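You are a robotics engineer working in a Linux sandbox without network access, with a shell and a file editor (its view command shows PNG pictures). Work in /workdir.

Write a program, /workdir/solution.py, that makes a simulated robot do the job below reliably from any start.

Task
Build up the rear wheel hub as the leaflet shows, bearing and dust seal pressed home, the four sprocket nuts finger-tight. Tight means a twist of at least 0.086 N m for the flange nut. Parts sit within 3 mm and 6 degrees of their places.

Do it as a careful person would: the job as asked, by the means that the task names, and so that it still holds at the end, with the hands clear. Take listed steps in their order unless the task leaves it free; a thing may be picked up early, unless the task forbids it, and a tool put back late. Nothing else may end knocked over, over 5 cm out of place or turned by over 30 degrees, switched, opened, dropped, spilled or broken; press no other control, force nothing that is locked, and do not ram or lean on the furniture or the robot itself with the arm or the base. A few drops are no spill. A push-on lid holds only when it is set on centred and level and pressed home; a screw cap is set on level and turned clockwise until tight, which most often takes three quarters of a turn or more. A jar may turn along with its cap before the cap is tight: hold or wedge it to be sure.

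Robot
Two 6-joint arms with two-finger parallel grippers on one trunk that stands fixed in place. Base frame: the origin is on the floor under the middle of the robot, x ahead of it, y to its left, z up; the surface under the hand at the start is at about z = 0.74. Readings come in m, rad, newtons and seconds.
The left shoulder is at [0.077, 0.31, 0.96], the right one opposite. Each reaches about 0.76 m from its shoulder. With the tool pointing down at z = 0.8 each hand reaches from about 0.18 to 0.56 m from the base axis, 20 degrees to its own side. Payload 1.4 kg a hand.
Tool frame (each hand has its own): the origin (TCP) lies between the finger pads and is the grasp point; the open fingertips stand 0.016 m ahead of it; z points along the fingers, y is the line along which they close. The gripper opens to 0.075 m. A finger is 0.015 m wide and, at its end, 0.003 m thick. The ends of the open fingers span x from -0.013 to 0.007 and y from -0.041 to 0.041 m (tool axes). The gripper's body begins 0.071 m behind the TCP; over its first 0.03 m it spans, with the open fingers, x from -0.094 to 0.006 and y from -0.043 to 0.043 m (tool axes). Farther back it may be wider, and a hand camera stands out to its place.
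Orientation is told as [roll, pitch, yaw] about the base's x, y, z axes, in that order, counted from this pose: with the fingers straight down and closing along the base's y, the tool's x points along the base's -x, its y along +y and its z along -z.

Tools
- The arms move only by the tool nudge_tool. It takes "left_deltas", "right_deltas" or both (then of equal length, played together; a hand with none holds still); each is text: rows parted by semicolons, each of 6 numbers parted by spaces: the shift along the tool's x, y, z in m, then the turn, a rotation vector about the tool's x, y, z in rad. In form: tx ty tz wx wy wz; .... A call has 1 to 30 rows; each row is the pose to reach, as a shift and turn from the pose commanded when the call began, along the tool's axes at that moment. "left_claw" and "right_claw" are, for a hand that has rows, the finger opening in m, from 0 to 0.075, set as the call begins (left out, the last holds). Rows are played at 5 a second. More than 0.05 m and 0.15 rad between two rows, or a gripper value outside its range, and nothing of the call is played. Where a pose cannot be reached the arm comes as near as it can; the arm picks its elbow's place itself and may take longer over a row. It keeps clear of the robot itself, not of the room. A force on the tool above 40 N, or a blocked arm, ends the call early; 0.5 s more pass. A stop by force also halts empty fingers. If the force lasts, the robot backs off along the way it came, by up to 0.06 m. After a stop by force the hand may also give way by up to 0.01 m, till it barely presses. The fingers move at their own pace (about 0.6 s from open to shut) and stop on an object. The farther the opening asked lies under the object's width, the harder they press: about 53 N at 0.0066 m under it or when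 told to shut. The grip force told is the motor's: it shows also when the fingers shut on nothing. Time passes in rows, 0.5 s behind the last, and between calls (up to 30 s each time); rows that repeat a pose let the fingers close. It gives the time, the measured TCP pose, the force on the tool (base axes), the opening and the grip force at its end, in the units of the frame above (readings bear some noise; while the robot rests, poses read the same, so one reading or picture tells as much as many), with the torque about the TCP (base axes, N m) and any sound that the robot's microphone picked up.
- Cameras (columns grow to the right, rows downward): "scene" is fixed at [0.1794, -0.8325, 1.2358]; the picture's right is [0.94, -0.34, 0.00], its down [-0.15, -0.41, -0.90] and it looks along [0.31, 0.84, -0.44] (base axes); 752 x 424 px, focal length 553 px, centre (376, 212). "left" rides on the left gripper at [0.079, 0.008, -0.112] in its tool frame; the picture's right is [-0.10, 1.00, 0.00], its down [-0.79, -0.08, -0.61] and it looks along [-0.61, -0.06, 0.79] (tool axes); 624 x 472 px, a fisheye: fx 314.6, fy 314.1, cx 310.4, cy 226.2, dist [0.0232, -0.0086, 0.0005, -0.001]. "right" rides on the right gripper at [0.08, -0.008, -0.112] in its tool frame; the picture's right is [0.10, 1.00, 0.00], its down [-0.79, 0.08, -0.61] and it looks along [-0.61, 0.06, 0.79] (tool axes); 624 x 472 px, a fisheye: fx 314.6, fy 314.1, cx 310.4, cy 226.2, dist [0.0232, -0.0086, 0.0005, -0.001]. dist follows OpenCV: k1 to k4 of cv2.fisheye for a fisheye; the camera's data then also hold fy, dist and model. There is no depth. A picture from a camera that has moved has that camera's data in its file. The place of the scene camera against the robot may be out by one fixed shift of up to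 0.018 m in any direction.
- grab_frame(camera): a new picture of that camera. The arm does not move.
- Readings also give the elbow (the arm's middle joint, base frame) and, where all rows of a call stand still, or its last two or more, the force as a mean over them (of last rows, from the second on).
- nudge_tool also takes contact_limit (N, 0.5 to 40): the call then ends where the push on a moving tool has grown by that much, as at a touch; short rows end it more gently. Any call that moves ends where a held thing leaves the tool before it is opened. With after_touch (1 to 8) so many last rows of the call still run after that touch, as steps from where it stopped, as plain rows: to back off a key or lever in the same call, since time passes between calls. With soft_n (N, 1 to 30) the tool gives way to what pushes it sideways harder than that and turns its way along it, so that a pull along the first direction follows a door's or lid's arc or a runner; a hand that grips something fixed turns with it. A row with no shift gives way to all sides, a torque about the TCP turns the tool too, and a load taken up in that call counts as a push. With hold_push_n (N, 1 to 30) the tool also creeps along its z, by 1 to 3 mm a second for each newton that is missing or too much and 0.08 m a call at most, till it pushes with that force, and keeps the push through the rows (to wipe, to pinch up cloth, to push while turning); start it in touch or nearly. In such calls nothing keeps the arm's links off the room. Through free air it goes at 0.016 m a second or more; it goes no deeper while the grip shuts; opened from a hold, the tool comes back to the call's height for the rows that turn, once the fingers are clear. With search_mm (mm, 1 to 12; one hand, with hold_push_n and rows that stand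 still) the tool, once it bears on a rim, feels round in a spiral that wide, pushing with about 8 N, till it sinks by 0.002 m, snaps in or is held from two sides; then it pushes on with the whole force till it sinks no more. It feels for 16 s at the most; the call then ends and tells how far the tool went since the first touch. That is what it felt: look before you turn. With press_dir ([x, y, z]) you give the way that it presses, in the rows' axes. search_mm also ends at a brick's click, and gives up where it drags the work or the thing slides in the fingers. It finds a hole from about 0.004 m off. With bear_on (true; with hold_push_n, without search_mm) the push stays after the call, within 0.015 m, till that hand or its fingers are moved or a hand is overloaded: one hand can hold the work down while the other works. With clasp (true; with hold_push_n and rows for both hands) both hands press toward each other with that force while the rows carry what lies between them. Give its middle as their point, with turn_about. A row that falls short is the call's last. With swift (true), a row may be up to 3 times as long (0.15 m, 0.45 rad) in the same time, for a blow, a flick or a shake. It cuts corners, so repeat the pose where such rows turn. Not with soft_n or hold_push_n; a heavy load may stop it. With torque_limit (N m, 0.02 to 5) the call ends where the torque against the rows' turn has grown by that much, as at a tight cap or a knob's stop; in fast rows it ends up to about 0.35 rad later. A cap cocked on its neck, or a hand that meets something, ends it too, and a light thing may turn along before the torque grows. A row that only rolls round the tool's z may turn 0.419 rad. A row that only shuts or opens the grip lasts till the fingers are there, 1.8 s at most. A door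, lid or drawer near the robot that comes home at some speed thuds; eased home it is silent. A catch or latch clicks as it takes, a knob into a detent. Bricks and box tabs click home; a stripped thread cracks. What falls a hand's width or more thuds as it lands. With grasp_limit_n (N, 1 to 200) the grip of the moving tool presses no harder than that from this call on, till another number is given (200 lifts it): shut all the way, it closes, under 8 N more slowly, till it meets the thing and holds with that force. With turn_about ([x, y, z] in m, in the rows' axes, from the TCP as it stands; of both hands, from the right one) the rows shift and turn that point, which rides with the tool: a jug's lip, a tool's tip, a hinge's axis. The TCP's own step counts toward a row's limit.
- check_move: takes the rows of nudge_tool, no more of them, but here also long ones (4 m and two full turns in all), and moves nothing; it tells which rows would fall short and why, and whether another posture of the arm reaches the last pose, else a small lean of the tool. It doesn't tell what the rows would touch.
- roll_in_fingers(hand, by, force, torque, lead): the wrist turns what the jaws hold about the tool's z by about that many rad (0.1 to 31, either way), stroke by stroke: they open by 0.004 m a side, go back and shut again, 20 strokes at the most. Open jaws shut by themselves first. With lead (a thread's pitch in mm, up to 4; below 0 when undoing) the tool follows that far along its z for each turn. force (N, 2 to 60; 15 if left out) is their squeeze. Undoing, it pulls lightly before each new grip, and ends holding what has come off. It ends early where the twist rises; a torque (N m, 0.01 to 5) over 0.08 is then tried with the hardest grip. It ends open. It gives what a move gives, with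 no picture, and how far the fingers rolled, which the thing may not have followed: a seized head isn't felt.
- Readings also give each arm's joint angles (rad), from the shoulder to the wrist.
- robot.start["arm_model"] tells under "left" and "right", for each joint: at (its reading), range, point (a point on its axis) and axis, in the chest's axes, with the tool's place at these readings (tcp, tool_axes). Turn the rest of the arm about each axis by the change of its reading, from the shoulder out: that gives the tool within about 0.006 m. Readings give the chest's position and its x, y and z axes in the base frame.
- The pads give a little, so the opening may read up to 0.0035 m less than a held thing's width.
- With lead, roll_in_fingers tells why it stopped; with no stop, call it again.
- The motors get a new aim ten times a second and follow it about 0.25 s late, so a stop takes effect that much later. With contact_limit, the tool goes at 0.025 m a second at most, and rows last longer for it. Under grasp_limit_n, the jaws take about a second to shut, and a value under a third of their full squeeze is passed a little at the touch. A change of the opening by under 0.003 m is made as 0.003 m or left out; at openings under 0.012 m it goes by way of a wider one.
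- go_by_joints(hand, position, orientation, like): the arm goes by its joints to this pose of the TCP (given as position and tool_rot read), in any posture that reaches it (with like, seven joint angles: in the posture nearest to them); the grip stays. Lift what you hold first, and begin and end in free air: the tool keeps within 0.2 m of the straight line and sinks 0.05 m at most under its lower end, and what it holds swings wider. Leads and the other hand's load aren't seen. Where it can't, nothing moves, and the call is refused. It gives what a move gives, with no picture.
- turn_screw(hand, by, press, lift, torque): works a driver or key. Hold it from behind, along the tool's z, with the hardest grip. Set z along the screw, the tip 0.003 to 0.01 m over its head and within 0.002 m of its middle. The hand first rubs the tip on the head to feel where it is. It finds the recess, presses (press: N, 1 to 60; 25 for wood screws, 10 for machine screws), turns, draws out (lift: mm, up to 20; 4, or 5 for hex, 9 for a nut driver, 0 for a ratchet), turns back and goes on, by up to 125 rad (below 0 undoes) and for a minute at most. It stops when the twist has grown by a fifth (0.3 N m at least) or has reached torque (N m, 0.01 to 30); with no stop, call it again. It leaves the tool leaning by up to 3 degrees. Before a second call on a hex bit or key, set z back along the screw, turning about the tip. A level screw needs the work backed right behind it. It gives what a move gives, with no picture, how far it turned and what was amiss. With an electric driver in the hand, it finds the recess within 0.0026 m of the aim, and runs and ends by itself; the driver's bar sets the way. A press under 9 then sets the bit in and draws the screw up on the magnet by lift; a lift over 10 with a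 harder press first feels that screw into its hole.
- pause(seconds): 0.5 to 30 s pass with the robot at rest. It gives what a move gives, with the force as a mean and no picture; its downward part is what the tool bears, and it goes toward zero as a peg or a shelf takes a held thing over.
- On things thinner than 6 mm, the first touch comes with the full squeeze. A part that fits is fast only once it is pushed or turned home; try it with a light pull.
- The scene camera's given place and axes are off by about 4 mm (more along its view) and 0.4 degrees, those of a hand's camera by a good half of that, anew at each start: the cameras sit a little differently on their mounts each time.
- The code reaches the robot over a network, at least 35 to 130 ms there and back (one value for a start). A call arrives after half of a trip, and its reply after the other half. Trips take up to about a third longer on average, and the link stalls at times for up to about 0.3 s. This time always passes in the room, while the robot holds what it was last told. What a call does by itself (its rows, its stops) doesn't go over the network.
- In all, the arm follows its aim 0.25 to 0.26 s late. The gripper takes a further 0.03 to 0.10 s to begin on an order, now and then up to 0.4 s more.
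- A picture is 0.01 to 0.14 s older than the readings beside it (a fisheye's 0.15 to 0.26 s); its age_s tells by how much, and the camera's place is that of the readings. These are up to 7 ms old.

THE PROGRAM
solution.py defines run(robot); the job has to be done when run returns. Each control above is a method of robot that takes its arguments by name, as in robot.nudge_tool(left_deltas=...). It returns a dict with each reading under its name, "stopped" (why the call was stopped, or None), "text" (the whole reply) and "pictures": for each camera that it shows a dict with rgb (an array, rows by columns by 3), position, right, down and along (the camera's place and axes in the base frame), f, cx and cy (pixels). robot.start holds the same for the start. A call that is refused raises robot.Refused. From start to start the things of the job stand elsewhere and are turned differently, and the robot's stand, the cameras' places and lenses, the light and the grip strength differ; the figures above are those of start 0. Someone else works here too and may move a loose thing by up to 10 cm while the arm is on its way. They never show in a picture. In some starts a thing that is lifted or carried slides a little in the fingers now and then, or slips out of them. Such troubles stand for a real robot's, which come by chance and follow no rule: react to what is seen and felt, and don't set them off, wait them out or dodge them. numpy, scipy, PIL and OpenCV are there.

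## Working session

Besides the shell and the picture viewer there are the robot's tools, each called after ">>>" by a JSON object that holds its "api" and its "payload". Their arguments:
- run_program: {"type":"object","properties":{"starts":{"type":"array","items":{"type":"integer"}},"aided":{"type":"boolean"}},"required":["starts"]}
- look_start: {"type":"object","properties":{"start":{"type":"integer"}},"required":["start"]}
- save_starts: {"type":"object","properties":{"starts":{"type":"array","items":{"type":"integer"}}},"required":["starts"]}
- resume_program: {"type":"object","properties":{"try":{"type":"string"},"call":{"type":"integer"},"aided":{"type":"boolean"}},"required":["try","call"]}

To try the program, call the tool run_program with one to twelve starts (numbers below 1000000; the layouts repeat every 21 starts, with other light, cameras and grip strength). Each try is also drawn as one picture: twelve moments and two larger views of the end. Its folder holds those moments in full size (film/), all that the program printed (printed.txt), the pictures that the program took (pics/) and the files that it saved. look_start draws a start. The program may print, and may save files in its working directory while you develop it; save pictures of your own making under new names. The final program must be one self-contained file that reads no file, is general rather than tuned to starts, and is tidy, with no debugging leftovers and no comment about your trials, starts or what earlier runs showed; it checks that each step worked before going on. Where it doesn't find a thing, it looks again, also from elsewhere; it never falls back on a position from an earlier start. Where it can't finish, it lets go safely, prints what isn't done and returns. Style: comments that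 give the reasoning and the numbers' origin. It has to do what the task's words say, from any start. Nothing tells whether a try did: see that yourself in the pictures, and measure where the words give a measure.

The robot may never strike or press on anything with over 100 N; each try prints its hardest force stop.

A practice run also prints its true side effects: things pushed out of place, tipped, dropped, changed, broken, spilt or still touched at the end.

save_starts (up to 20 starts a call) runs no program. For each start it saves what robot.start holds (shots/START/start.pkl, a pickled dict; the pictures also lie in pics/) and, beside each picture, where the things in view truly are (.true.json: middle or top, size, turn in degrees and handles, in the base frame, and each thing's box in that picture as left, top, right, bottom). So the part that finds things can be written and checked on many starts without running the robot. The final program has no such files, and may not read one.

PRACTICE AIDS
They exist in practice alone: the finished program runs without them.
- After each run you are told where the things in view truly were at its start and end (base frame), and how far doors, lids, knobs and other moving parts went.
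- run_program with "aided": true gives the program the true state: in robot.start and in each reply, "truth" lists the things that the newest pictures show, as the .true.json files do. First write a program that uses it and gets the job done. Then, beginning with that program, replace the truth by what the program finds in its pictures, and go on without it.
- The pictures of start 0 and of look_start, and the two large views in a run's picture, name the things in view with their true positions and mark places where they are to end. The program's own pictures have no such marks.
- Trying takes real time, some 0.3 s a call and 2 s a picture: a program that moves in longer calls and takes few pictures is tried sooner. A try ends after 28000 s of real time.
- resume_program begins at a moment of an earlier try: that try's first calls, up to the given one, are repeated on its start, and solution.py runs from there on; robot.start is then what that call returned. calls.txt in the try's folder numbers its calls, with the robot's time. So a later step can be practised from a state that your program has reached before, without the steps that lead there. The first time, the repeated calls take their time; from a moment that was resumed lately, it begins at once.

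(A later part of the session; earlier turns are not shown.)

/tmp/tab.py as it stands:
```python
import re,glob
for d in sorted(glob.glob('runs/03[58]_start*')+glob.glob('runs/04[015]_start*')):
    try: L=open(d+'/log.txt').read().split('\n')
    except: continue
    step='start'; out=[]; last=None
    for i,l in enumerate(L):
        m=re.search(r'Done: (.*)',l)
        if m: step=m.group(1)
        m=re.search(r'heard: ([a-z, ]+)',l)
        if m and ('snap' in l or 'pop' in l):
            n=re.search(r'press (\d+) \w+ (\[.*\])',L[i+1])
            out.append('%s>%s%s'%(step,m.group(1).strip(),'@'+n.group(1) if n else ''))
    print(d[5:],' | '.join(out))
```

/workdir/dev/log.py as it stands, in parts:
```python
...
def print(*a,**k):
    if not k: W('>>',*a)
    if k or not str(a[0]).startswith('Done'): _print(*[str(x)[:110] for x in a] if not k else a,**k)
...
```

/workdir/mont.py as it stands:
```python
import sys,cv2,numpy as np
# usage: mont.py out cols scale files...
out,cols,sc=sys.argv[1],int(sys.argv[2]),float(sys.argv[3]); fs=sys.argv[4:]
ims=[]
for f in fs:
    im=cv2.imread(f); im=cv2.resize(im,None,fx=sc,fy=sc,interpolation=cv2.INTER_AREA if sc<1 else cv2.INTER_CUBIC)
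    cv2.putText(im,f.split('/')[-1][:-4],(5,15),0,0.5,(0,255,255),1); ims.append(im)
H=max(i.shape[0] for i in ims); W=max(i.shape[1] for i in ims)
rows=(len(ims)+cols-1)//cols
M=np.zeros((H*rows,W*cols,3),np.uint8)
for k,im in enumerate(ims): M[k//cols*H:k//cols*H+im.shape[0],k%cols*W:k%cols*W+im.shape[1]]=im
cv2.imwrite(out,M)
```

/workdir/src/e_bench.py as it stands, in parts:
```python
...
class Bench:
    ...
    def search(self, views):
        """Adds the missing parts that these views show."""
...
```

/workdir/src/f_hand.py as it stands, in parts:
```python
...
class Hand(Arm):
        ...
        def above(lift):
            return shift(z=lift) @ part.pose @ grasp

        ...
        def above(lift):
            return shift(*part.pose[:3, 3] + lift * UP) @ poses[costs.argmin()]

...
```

```bash
cd /workdir
sed -i "s/for d in sorted(.*/for d in sorted(glob.glob('runs\/'+__import__('sys').argv[1]+'_start*')):/; s/press (\\\\d+) /press (\\\\S+) /" /tmp/tab.py; cp /tmp/tab.py dev/tab.py; python dev/tab.py 053; awk '/Done: distance tube/{p=1} p' runs/053_start71/log.txt | cut -c1-130 | head -75
```

```text
053_start108 distance tube>snap@10 | nut 4>snap@26
053_start63 distance tube>snap@30 | nut 4>snap@22
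053_start68 distance tube>snap@22 | nut 4>snap@14
053_start70 distance tube>snap@18 | nut 4>snap@18
053_start71 
053_start72 distance tube>snap@22 | nut 4>snap@14
053_start73 distance tube>snap@26 | nut 4>snap@10
053_start74 distance tube>snap@26 | nut 4>snap@22
053_start75 distance tube>snap@26 | nut 4>snap@10
053_start76 distance tube>snap@26 | nut 4>snap@22
053_start78 distance tube>snap@18 | nut 4>snap@18
053_start80 distance tube>snap@26 | nut 4>snap@18
#127 t250 >> Done: distance tube
#127 t250 CHECKPOINT 3
#131 t261 find bearing [ 0.7 -0.6] ['bearing', 'nut']
#133 t264 find bearing [ 0.55 -0.6 ] ['bearing', 'nut']
#136 t271 find bearing [0.7  0.52] ['bearing', 'nut']
#139 t278 find bearing [ 0.4 -0.6] ['bearing']
#141 t282 find bearing [ 0.7  -0.44] ['bearing']
#144 t289 find bearing [0.7  0.36] ['bearing']
#146 t293 find bearing [0.55 0.52] ['bearing']
#149 t299 find bearing [ 0.55 -0.44] ['bearing']
#152 t305 find bearing [0.4  0.52] ['bearing']
#154 t310 find bearing [0.7 0.2] ['bearing']
#157 t316 find bearing [ 0.4  -0.44] ['bearing']
#160 t324 find bearing [0.7  0.04] ['bearing']
#163 t334 find bearing [ 0.7  -0.28] ['bearing']
#166 t342 find bearing [0.55 0.2 ] ['bearing']
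#169 t350 sight nut m 0.54 moved [0.2 -0.8 -0.1 0.0 0.0 -2.6] z -0.1
#169 t350 find bearing [ 0.55 -0.28] ['bearing']
#171 t353 find bearing [ 0.7  -0.12] ['bearing']
#174 t361 find bearing [0.4 0.2] ['bearing']
#176 t364 find bearing [0.343 0.367] []
#176 t364 fetch bearing left lean 0.00 cost 0.10 [341.6 364.8] -> [373.0 -46.1]
#185 t381 sight bearing m 0.59 moved [-0.1 0.0 1.5 0.0 0.0 -0.0] z 1.5
#185 t381 miss [0.0 0.1 -0.4 -0.0 -0.1 -0.1]
#187 t383 grip w35.1 m 0.58 off [-0.1 -0.2 0.7 0.3 -0.7 -0.1]
#191 t392   held m 0.50 slid [-0.8 0.2 -0.4 0.0 0.1 -0.0]
#191 t392 gauge [-1.1 -1.3 72.6 0.0 0.1 0.0] m 0.50 0.73 w34.7 TRUE-est [-2.5 0.4 1.4] h14
#193 t394   held m 0.51 slid [-0.0 -0.1 0.0 -0.1 -0.1 0.0]
#193 t394 gauge [-1.7 3.8 67.3 -0.1 0.2 -0.4] m 0.51 0.73 w34.7 TRUE-est [-2.3 1.7 -1.3] h15
#196 t397   held m 0.50 slid [0.0 0.1 0.0 0.0 -0.0 0.0]
#196 t397 gauge [-1.9 4.7 60.5 -0.1 -0.1 -0.3] m 0.50 0.71 w34.7 TRUE-est [-1.6 0.8 1.5] h14
#196 t397 touch -1.036
#198 t400 gauge [0.7 0.9 67.4 0.1 -0.1 -0.1] m 0.57 0.72 w34.7 TRUE-est [-1.1 0.4 0.6] h14
#200 t402 gauge [0.5 -0.6 68.2 0.4 -1.0 -0.2] m 0.56 0.72 w34.7 TRUE-est [-1.2 0.7 -0.2] h15
#202 t404 gauge [0.1 0.7 69.2 0.2 -0.9 -0.0] m 0.65 0.72 w34.7 TRUE-est [-1.5 0.4 0.8] h13
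#205 t408 gauge [1.6 0.8 59.3 0.4 -1.5 -0.1] m 0.67 0.72 w34.7 TRUE-est [-0.8 0.0 0.7] h13
#210 t415 height bearing 6.4 tilt 1.6 m 0.39 TRUE-est [-1.3 -0.0 -6.4] h25
#213 t420 height bearing 7.9 tilt 1.9 m 0.45 TRUE-est [-1.3 -0.0 -7.9] h25
#218 t429 press 4 False [-0.2 -0.0 2.5 -0.4 -0.1 -0.1]
#219 t430 press 10 False [-1.1 -0.3 1.2 -0.2 0.1 -0.1]
#220 t432 press 14 False [-1.4 -0.2 0.2 -0.1 0.2 -0.1]
#221 t433 press 18 False [-1.4 0.2 -0.7 -0.1 0.2 -0.1]
#222 t434 press 22 False [-1.6 0.1 -1.4 -0.2 0.1 -0.1]
#223 t435 press 26 False [-2.3 1.6 -3.2 0.1 0.2 -0.1]
#224 t436 press 30 False [-2.6 2.0 -4.5 0.0 -0.0 -0.1]
#225 t438   said: stopped in row 3 (left hand): the arm was blocked (hand on something outside); the commanded pose is now the mea
#225 t438 press 34 False [-1.5 6.7 3.6 1.0 -1.0 -0.1]
#227 t439 tips 2.128
#233 t446 height bearing 6.5 tilt 6.5 m 0.63 TRUE-est [-0.9 1.1 -5.5] h24
#237 t453 press 4 False [-1.1 -1.5 4.0 -0.3 -0.1 -0.0]
#238 t454 press 10 False [-1.8 -2.4 2.7 -0.6 -0.2 -0.0]
#239 t456 press 14 False [-2.5 -2.9 1.9 -0.6 -0.1 -0.1]
#240 t457 press 18 False [-3.3 -3.4 1.1 -0.7 -0.0 -0.3]
#241 t458 press 22 False [-3.1 -3.3 0.4 -0.6 0.1 -0.3]
#242 t459 press 26 False [-2.8 -3.0 -0.3 -0.6 0.1 -0.1]
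#243 t460 press 30 False [-4.0 -0.8 -4.6 0.1 0.6 -0.0]
#244 t462   said: stopped in row 4 (left hand): the arm was blocked (hand on something outside); the commanded pose is now the mea
#244 t462 press 34 False [-3.3 3.3 6.6 1.3 -0.4 0.0]
#246 t463 tips 4.104
#252 t470 height bearing 6.4 tilt 6.4 m 0.66 TRUE-est [-1.0 0.1 -4.4] h22
#257 t478 press 4 False [-0.6 -0.9 4.0 -0.1 0.1 0.0]
#258 t479 press 10 False [-1.9 -1.5 2.7 -0.2 0.3 -0.1]
#259 t480 press 14 False [-1.9 -1.9 2.2 -0.2 0.3 -0.1]
#260 t481 press 18 False [-2.5 -2.2 1.1 -0.0 0.5 -0.0]
#261 t483 press 22 False [-2.7 -2.3 0.4 -0.1 0.4 -0.0]
#262 t484 press 26 False [-3.4 -1.6 -0.9 0.1 0.5 -0.0]
#263 t485 press 30 False [-4.2 -0.9 -3.3 0.3 0.5 -0.0]
#264 t486   said: stopped in row 4 (left hand): the arm was blocked (hand on something outside); the commanded pose is now the mea
#264 t486 press 34 False [-2.8 4.4 6.3 1.9 -0.5 0.0]
#266 t488 tips 3.942
#272 t494 height bearing 5.8 tilt 4.9 m 0.60 TRUE-est [-0.6 -0.1 -3.8] h22
#272 t494 >> Setback: the bearing doesn't sit right, and has to come out again
#273 t497 fetch bearing right lean 0.00 cost 0.01 [373.7 -44.8] -> [374.2 -44.9]
#281 t512 sight bearing m 0.50 moved [-1.5 -0.2 -0.0 0.0 0.0 1.9] z 56.7
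#283 t515 sight bearing m 0.36 moved [0.0 0.0 -0.0 0.0 0.0 -0.0] z 56.7
```

```bash
cd /workdir && ls runs/053_start71/d | sed -n '/0205/,/0290/p' | tr '\n' ' '; python mont.py v/m.png 4 0.8 runs/053_start71/d/{0205_gauge,0210_height,0213_height,0233_height,0252_height,0272_height,0281_sight,0283_sight}.jpg; grep -h "height bearing" runs/0{41,45,53}_start*/log.txt | awk '{print $5,$7,$9,$NF}' | sort -n | awk '{printf "%s|", $0}' | fold -w 3000
```

```text
0205_gauge.jpg 0210_height.jpg 0213_height.jpg 0233_height.jpg 0252_height.jpg 0272_height.jpg 0281_sight.jpg 0283_sight.jpg 0285_sight.jpg 0299_sight.jpg 0302_sight.jpg 0305_sight.jpg 0317_sight.jpg 0325_sight.jpg 0328_sight.jpg 0330_sight.jpg 0333_sight.jpg 0336_sight.jpg 0339_sight.jpg 0342_sight.jpg 0345_sight.jpg 0350_sight.jpg 0352_sight.jpg 0354_sight.jpg 0358_sight.jpg 0361_sight.jpg 0365_sight.jpg 0377_sight.jpg 0385_sight.jpg 0388_sight.jpg 0390_sight.jpg 0393_sight.jpg 0396_sight.jpg 0399_sight.jpg 0402_sight.jpg 0405_sight.jpg 0410_sight.jpg 0412_sight.jpg 0414_sight.jpg 0419_sight.jpg 0422_sight.jpg 0427_sight.jpg 0439_sight.jpg 0447_sight.jpg 0450_sight.jpg 0452_sight.jpg 0455_sight.jpg 0458_sight.jpg 0461_sight.jpg 0464_sight.jpg 0467_sight.jpg 0472_sight.jpg 0474_sight.jpg 0476_sight.jpg 0480_sight.jpg 0483_sight.jpg 0487_sight.jpg 0499_sight.jpg 0507_sight.jpg 0510_sight.jpg 0512_sight.jpg 0515_sight.jpg 0518_sight.jpg 0521_sight.jpg 0524_sight.jpg 0527_sight.jpg 0532_sight.jpg 0534_sight.jpg 0536_sight.jpg 0541_sight.jpg 0544_sight.jpg 0549_sight.jpg 0561_sight.jpg 0569_sight.jpg 0572_sight.jpg 0574_sight.jpg 0577_sight.jpg 0580_sight.jpg 0583_sight.jpg 0586_sight.jpg 0589_sight.jpg 0594_sight.jpg 0596_sight.jpg 0598_sight.jpg 0602_sight.jpg 0605_sight.jpg 0609_sight.jpg 0621_sight.jpg 0629_sight.jpg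 0632_sight.jpg 0634_sight.jpg 0637_sight.jpg 0640_sight.jpg 0643_sight.jpg 0646_sight.jpg 0649_sight.jpg 0654_sight.jpg 0656_sight.jpg 0658_sight.jpg 0663_sight.jpg 0666_sight.jpg 0671_sight.jpg 0683_sight.jpg 0691_sight.jpg 0694_sight.jpg 0696_sight.jpg 0699_sight.jpg 0702_sight.jpg 0705_sight.jpg 0708_sight.jpg 0711_sight.jpg 0716_sight.jpg 0718_sight.jpg 0720_sight.jpg 0724_sight.jpg 0727_sight.jpg 0731_sight.jpg 0743_sight.jpg 0751_sight.jpg 0754_sight.jpg 0756_sight.jpg 0759_sight.jpg 0762_sight.jpg 0765_sight.jpg 0768_sight.jpg 0771_sight.jpg 0776_sight.jpg 0778_sight.jpg 0780_sight.jpg 0785_sight.jpg 0788_sight.jpg 0793_sight.jpg 0805_sight.jpg 0813_sight.jpg 0816_sight.jpg 0818_sight.jpg 0821_sight.jpg 0824_sight.jpg 0827_sight.jpg 0830_sight.jpg 0833_sight.jpg 0838_sight.jpg 0840_sight.jpg 0842_sight.jpg 0846_sight.jpg 0849_sight.jpg 0853_sight.jpg 0865_sight.jpg 0873_sight.jpg 0876_sight.jpg 0878_sight.jpg 0881_sight.jpg 0884_sight.jpg 0887_sight.jpg 0890_sight.jpg 0893_sight.jpg 0898_sight.jpg 0900_sight.jpg 0902_sight.jpg 0907_sight.jpg 0910_sight.jpg 0915_sight.jpg -0.5 1.1 0.66 h12|-0.4 0.2 0.79 h12|-0.4 0.8 0.74 h12|-0.3 0.8 0.77 h12|-0.3 1.3 0.73 h12|-0.3 1.3 0.74 h12|-0.2 0.1 0.70 h12|-0.2 0.3 0.74 h12|-0.2 0.5 0.61 h12|-0.2 0.6 0.68 h12|-0.2 0.6 0.77 h12|-0.2 0.7 0.73 h12|-0.2 0.8 0.71 h12|-0.2 1.1 0.68 h12|-0.1 0.5 0.70 h12|-0.1 0.7 0.74 h12|-0.1 1.0 0.64 h12|-0.1 1.1 0.68 h12|-0.1 1.1 0.81 h12|-0.1 1.2 0.77 h12|-0.0 0.3 0.67 h12|-0.0 1.4 0.79 h12|0.0 0.5 0.64 h12|0.0 0.8 0.75 h12|0.0 1.0 0.75 h12|0.0 1.2 0.70 h12|0.1 0.4 0.74 h12|0.1 0.5 0.66 h12|0.1 0.6 0.66 h12|0.1 0.7 0.70 h12|0.1 1.1 0.71 h12|0.2 0.1 0.77 h12|0.2 1.7 0.74 h12|0.3 0.1 0.81 h12|0.3 0.4 0.76 h12|0.5 0.6 0.76 h12|0.6 0.9 0.70 h12|0.6 0.9 0.78 h12|0.6 1.2 0.76 h12|0.7 0.6 0.79 h12|0.8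 0.8 0.76 h12|0.9 1.7 0.81 h12|1.0 0.5 0.77 h12|1.0 1.2 0.72 h12|1.0 1.2 0.73 h12|1.0 1.5 0.75 h12|1.1 0.2 0.80 h12|1.1 1.1 0.80 h12|1.1 1.7 0.75 h12|1.2 1.9 0.69 h12|1.3 1.2 0.82 h12|1.4 2.6 0.71 h12|1.5 1.8 0.78 h12|1.5 2.0 0.77 h12|1.5 2.5 0.67 h12|1.6 2.3 0.71 h12|1.7 2.2 0.74 h12|1.7 2.4 0.74 h12|1.7 2.4 0.78 h12|1.9 2.0 0.78 h12|2.0 2.2 0.77 h12|2.2 2.0 0.71 h12|5.0 4.0 0.68 h17|5.8 4.9 0.60 h22|5.9 5.5 0.51 h19|6.1 6.1 0.61 h21|6.1 6.2 0.64 h21|6.4 1.6 0.39 h25|6.4 6.4 0.66 h22|6.5 6.5 0.63 h24|7.9 1.9 0.45 h25|12.3 0.8 0.62 h21|
```

View /workdir/v/m.png

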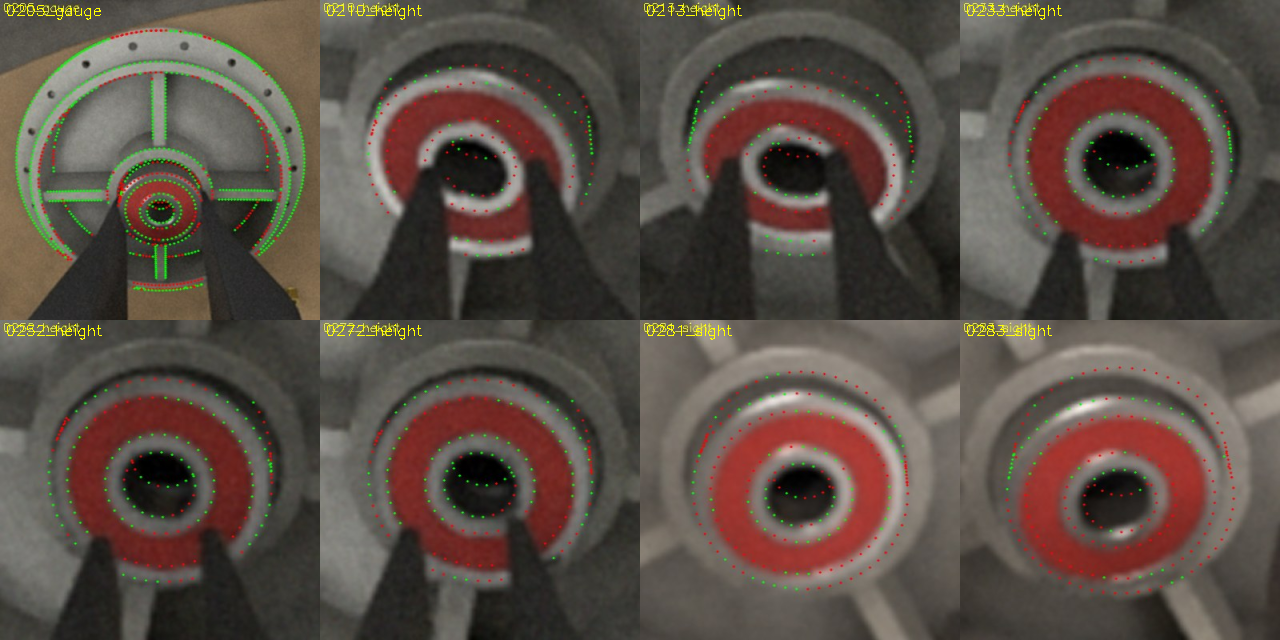

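```bash
cd /workdir && cat > dev/rel.py <<'E'
import re,glob,sys
name=sys.argv[1]; out=[]
for d in sorted(sum([glob.glob('runs/%s_start*'%r) for r in sys.argv[2:]],[])):
    L=open(d+'/log.txt').read().split('\n'); g=[]
    for i,l in enumerate(L):
        if ' gauge ' in l: g.append(l)
        elif ' height '+name in l and g:
            p=lambda l:[float(x) for x in re.search(r'gauge \[(.*?)\]',l).group(1).split()]
            t=re.search(r'TRUE-est \[(.*?)\] (h\d+)',g[-1]); a,b=p(g[-2]),p(g[-1]); te=[float(x) for x in t.group(1).split()] if t else [0,0,0]
            out.append((b[2],'%s above(%.1f %.1f) below(%.1f %.1f z%.1f) err(%.1f %.1f %.1f) %s n%d -> %s %s'%(d[5:].replace('_start','/'),*a[:2],*b[:3],*te,t and t.group(2),len(g),l.split()[4],l.split()[-1]))); g=[]
        elif 'Done' in l or 'fetch' in l: g=[]
print('\n'.join(x for _,x in sorted(out)))
E
python dev/rel.py bearing 038 041 045 053
```

```text
045/43 above(-0.3 -0.4) below(-0.0 -0.3 z56.5) err(-0.0 -0.3 0.5) h12 n6 -> 0.3 h12
041/33 above(0.1 -0.5) below(0.1 -0.1 z56.6) err(-0.2 0.5 0.4) h13 n5 -> 1.0 h12
041/24 above(-0.7 -0.7) below(0.1 0.2 z56.7) err(-0.2 -0.2 0.3) h13 n9 -> 0.6 h12
045/61 above(-0.0 0.6) below(0.2 0.1 z57.1) err(0.9 0.1 -0.1) h13 n7 -> 1.6 h12
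045/87 above(-0.5 -0.3) below(0.3 0.3 z57.2) err(0.7 -0.2 0.8) h12 n6 -> 1.7 h12
038/3 above(-0.0 0.5) below(0.5 0.2 z57.4) err(-0.0 0.6 0.6) h13 n7 -> 0.2 h12
041/30 above(-0.3 0.0) below(0.3 0.1 z57.6) err(-0.3 -0.1 0.4) h12 n7 -> 1.1 h12
045/46 above(0.3 -0.4) below(0.2 0.3 z57.6) err(-0.2 0.1 0.4) h13 n6 -> 0.9 h12
053/74 above(-0.8 -0.2) below(0.2 0.0 z57.6) err(-0.2 0.0 0.4) h13 n8 -> 1.0 h12
038/13 above(-0.1 0.5) below(0.9 2.2 z57.8) err(0.8 0.6 0.2) h12 n11 -> 1.9 h12
041/34 above(0.2 0.7) below(-0.3 -0.1 z57.8) err(0.5 -0.0 0.2) h13 n6 -> 1.7 h12
053/70 above(-0.3 1.0) below(0.2 0.1 z57.8) err(0.8 -0.1 0.2) h13 n9 -> 1.9 h12
038/1 above(0.2 -0.1) below(-0.2 -0.2 z57.9) err(-0.2 -0.1 0.1) h13 n5 -> 1.9 h12
038/10 above(0.3 0.4) below(0.4 0.5 z57.9) err(-0.5 -0.0 0.1) h13 n6 -> 1.3 h12
045/60 above(0.5 0.4) below(0.1 -0.5 z57.9) err(-0.2 -0.3 0.1) h13 n6 -> 1.5 h12
045/58 above(0.4 0.2) below(0.3 0.3 z58.0) err(-0.1 -0.2 -0.0) h13 n7 -> 0.6 h12
053/78 above(0.3 0.6) below(0.2 0.3 z58.1) err(-0.3 0.1 -0.1) h13 n6 -> 0.8 h12
053/80 above(-0.5 0.5) below(-0.3 -0.1 z58.1) err(-0.9 1.0 0.9) h12 n6 -> 0.5 h12
045/42 above(-0.6 -0.0) below(0.0 -0.5 z58.2) err(0.4 0.9 -0.2) h13 n10 -> 1.4 h12
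045/44 above(-0.2 0.0) below(0.0 0.0 z58.2) err(-0.1 -0.0 -0.2) h13 n7 -> 1.5 h12
045/56 above(-0.1 0.5) below(0.3 0.2 z58.2) err(0.6 0.0 -0.2) h13 n8 -> 1.1 h12
053/72 above(-0.2 -0.2) below(0.4 -0.2 z58.2) err(-0.5 0.1 -0.2) h13 n11 -> 1.2 h12
053/73 above(0.1 0.2) below(0.3 0.4 z58.2) err(-0.4 -0.1 -0.2) h13 n5 -> 0.3 h12
038/0 above(0.2 0.5) below(0.8 0.7 z58.3) err(-0.1 0.4 -0.3) h13 n11 -> 0.5 h12
038/14 above(0.2 0.5) below(0.3 -0.0 z58.4) err(-0.1 0.3 -0.4) h14 n6 -> 0.9 h12
045/57 above(-0.6 -0.3) below(-0.1 0.3 z58.5) err(-0.1 0.9 0.5) h12 n7 -> 1.3 h12
041/38 above(0.1 0.2) below(1.7 -0.1 z58.6) err(-0.9 0.1 0.4) h13 n15 -> 1.1 h12
041/26 above(0.7 -0.2) below(0.1 -0.1 z58.7) err(0.1 0.4 0.3) h13 n7 -> 2.0 h12
041/32 above(0.4 -0.7) below(0.2 -0.4 z58.7) err(0.0 0.3 0.3) h12 n9 -> 2.2 h12
041/28 above(-0.2 -0.3) below(0.3 -0.2 z58.8) err(-0.1 0.1 0.2) h13 n7 -> 0.7 h12
045/48 above(0.1 -0.2) below(0.1 0.1 z58.9) err(-0.0 1.1 0.1) h13 n8 -> 0.6 h12
045/52 above(0.0 0.0) below(0.1 0.3 z58.9) err(-0.1 0.0 0.1) h13 n5 -> 1.0 h12
053/108 above(0.1 -0.0) below(-0.0 0.2 z59.2) err(-0.1 -0.3 -0.2) h14 n7 -> 5.9 h19
053/68 above(-0.5 0.1) below(-0.3 0.2 z59.2) err(0.3 1.0 -0.2) h13 n6 -> 1.5 h12
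053/71 above(0.1 0.7) below(1.6 0.8 z59.3) err(-0.8 0.0 0.7) h13 n7 -> 6.4 h25
053/76 above(-0.7 0.3) below(-0.1 0.2 z59.3) err(-0.1 -0.3 -0.3) h13 n8 -> 1.7 h12
038/2 above(-0.0 -0.1) below(0.4 0.0 z59.4) err(0.6 0.2 0.6) h13 n7 -> 1.1 h12
041/37 above(-0.0 -0.7) below(-0.3 -0.3 z59.6) err(-0.1 -0.3 0.4) h13 n9 -> 12.3 h21
041/29 above(-0.4 0.8) below(-0.1 0.3 z59.7) err(0.1 -0.4 0.3) h13 n8 -> 5.0 h17
053/63 above(0.2 0.4) below(-0.2 0.4 z59.8) err(0.6 -0.4 0.2) h13 n8 -> 1.0 h12
053/75 above(0.3 0.8) below(-0.0 1.0 z60.2) err(-0.2 0.5 -0.2) h13 n9 -> 6.1 h21
```

```bash
cd /workdir; wc -l src/*; cat dev/mk.sh
```

```text
    98 src/a_geometry.py
   171 src/b_shapes.py
   188 src/c_view.py
   203 src/d_arm.py
   343 src/e_bench.py
   324 src/f_hand.py
   696 src/g_job.py
  2023 total
#!/bin/bash
# dev build: mk.sh "{'until':3}"   final build: mk.sh final
cd /workdir
if [ "$1" = final ]; then cat src/[a-z]_*.py | grep -v '^ *LOG(' > solution.py; else echo "${1:-dict()}" > dev/cfg.txt; cat src/[a-z]_*.py dev/log.py > solution.py; fi
python -m py_compile solution.py
```

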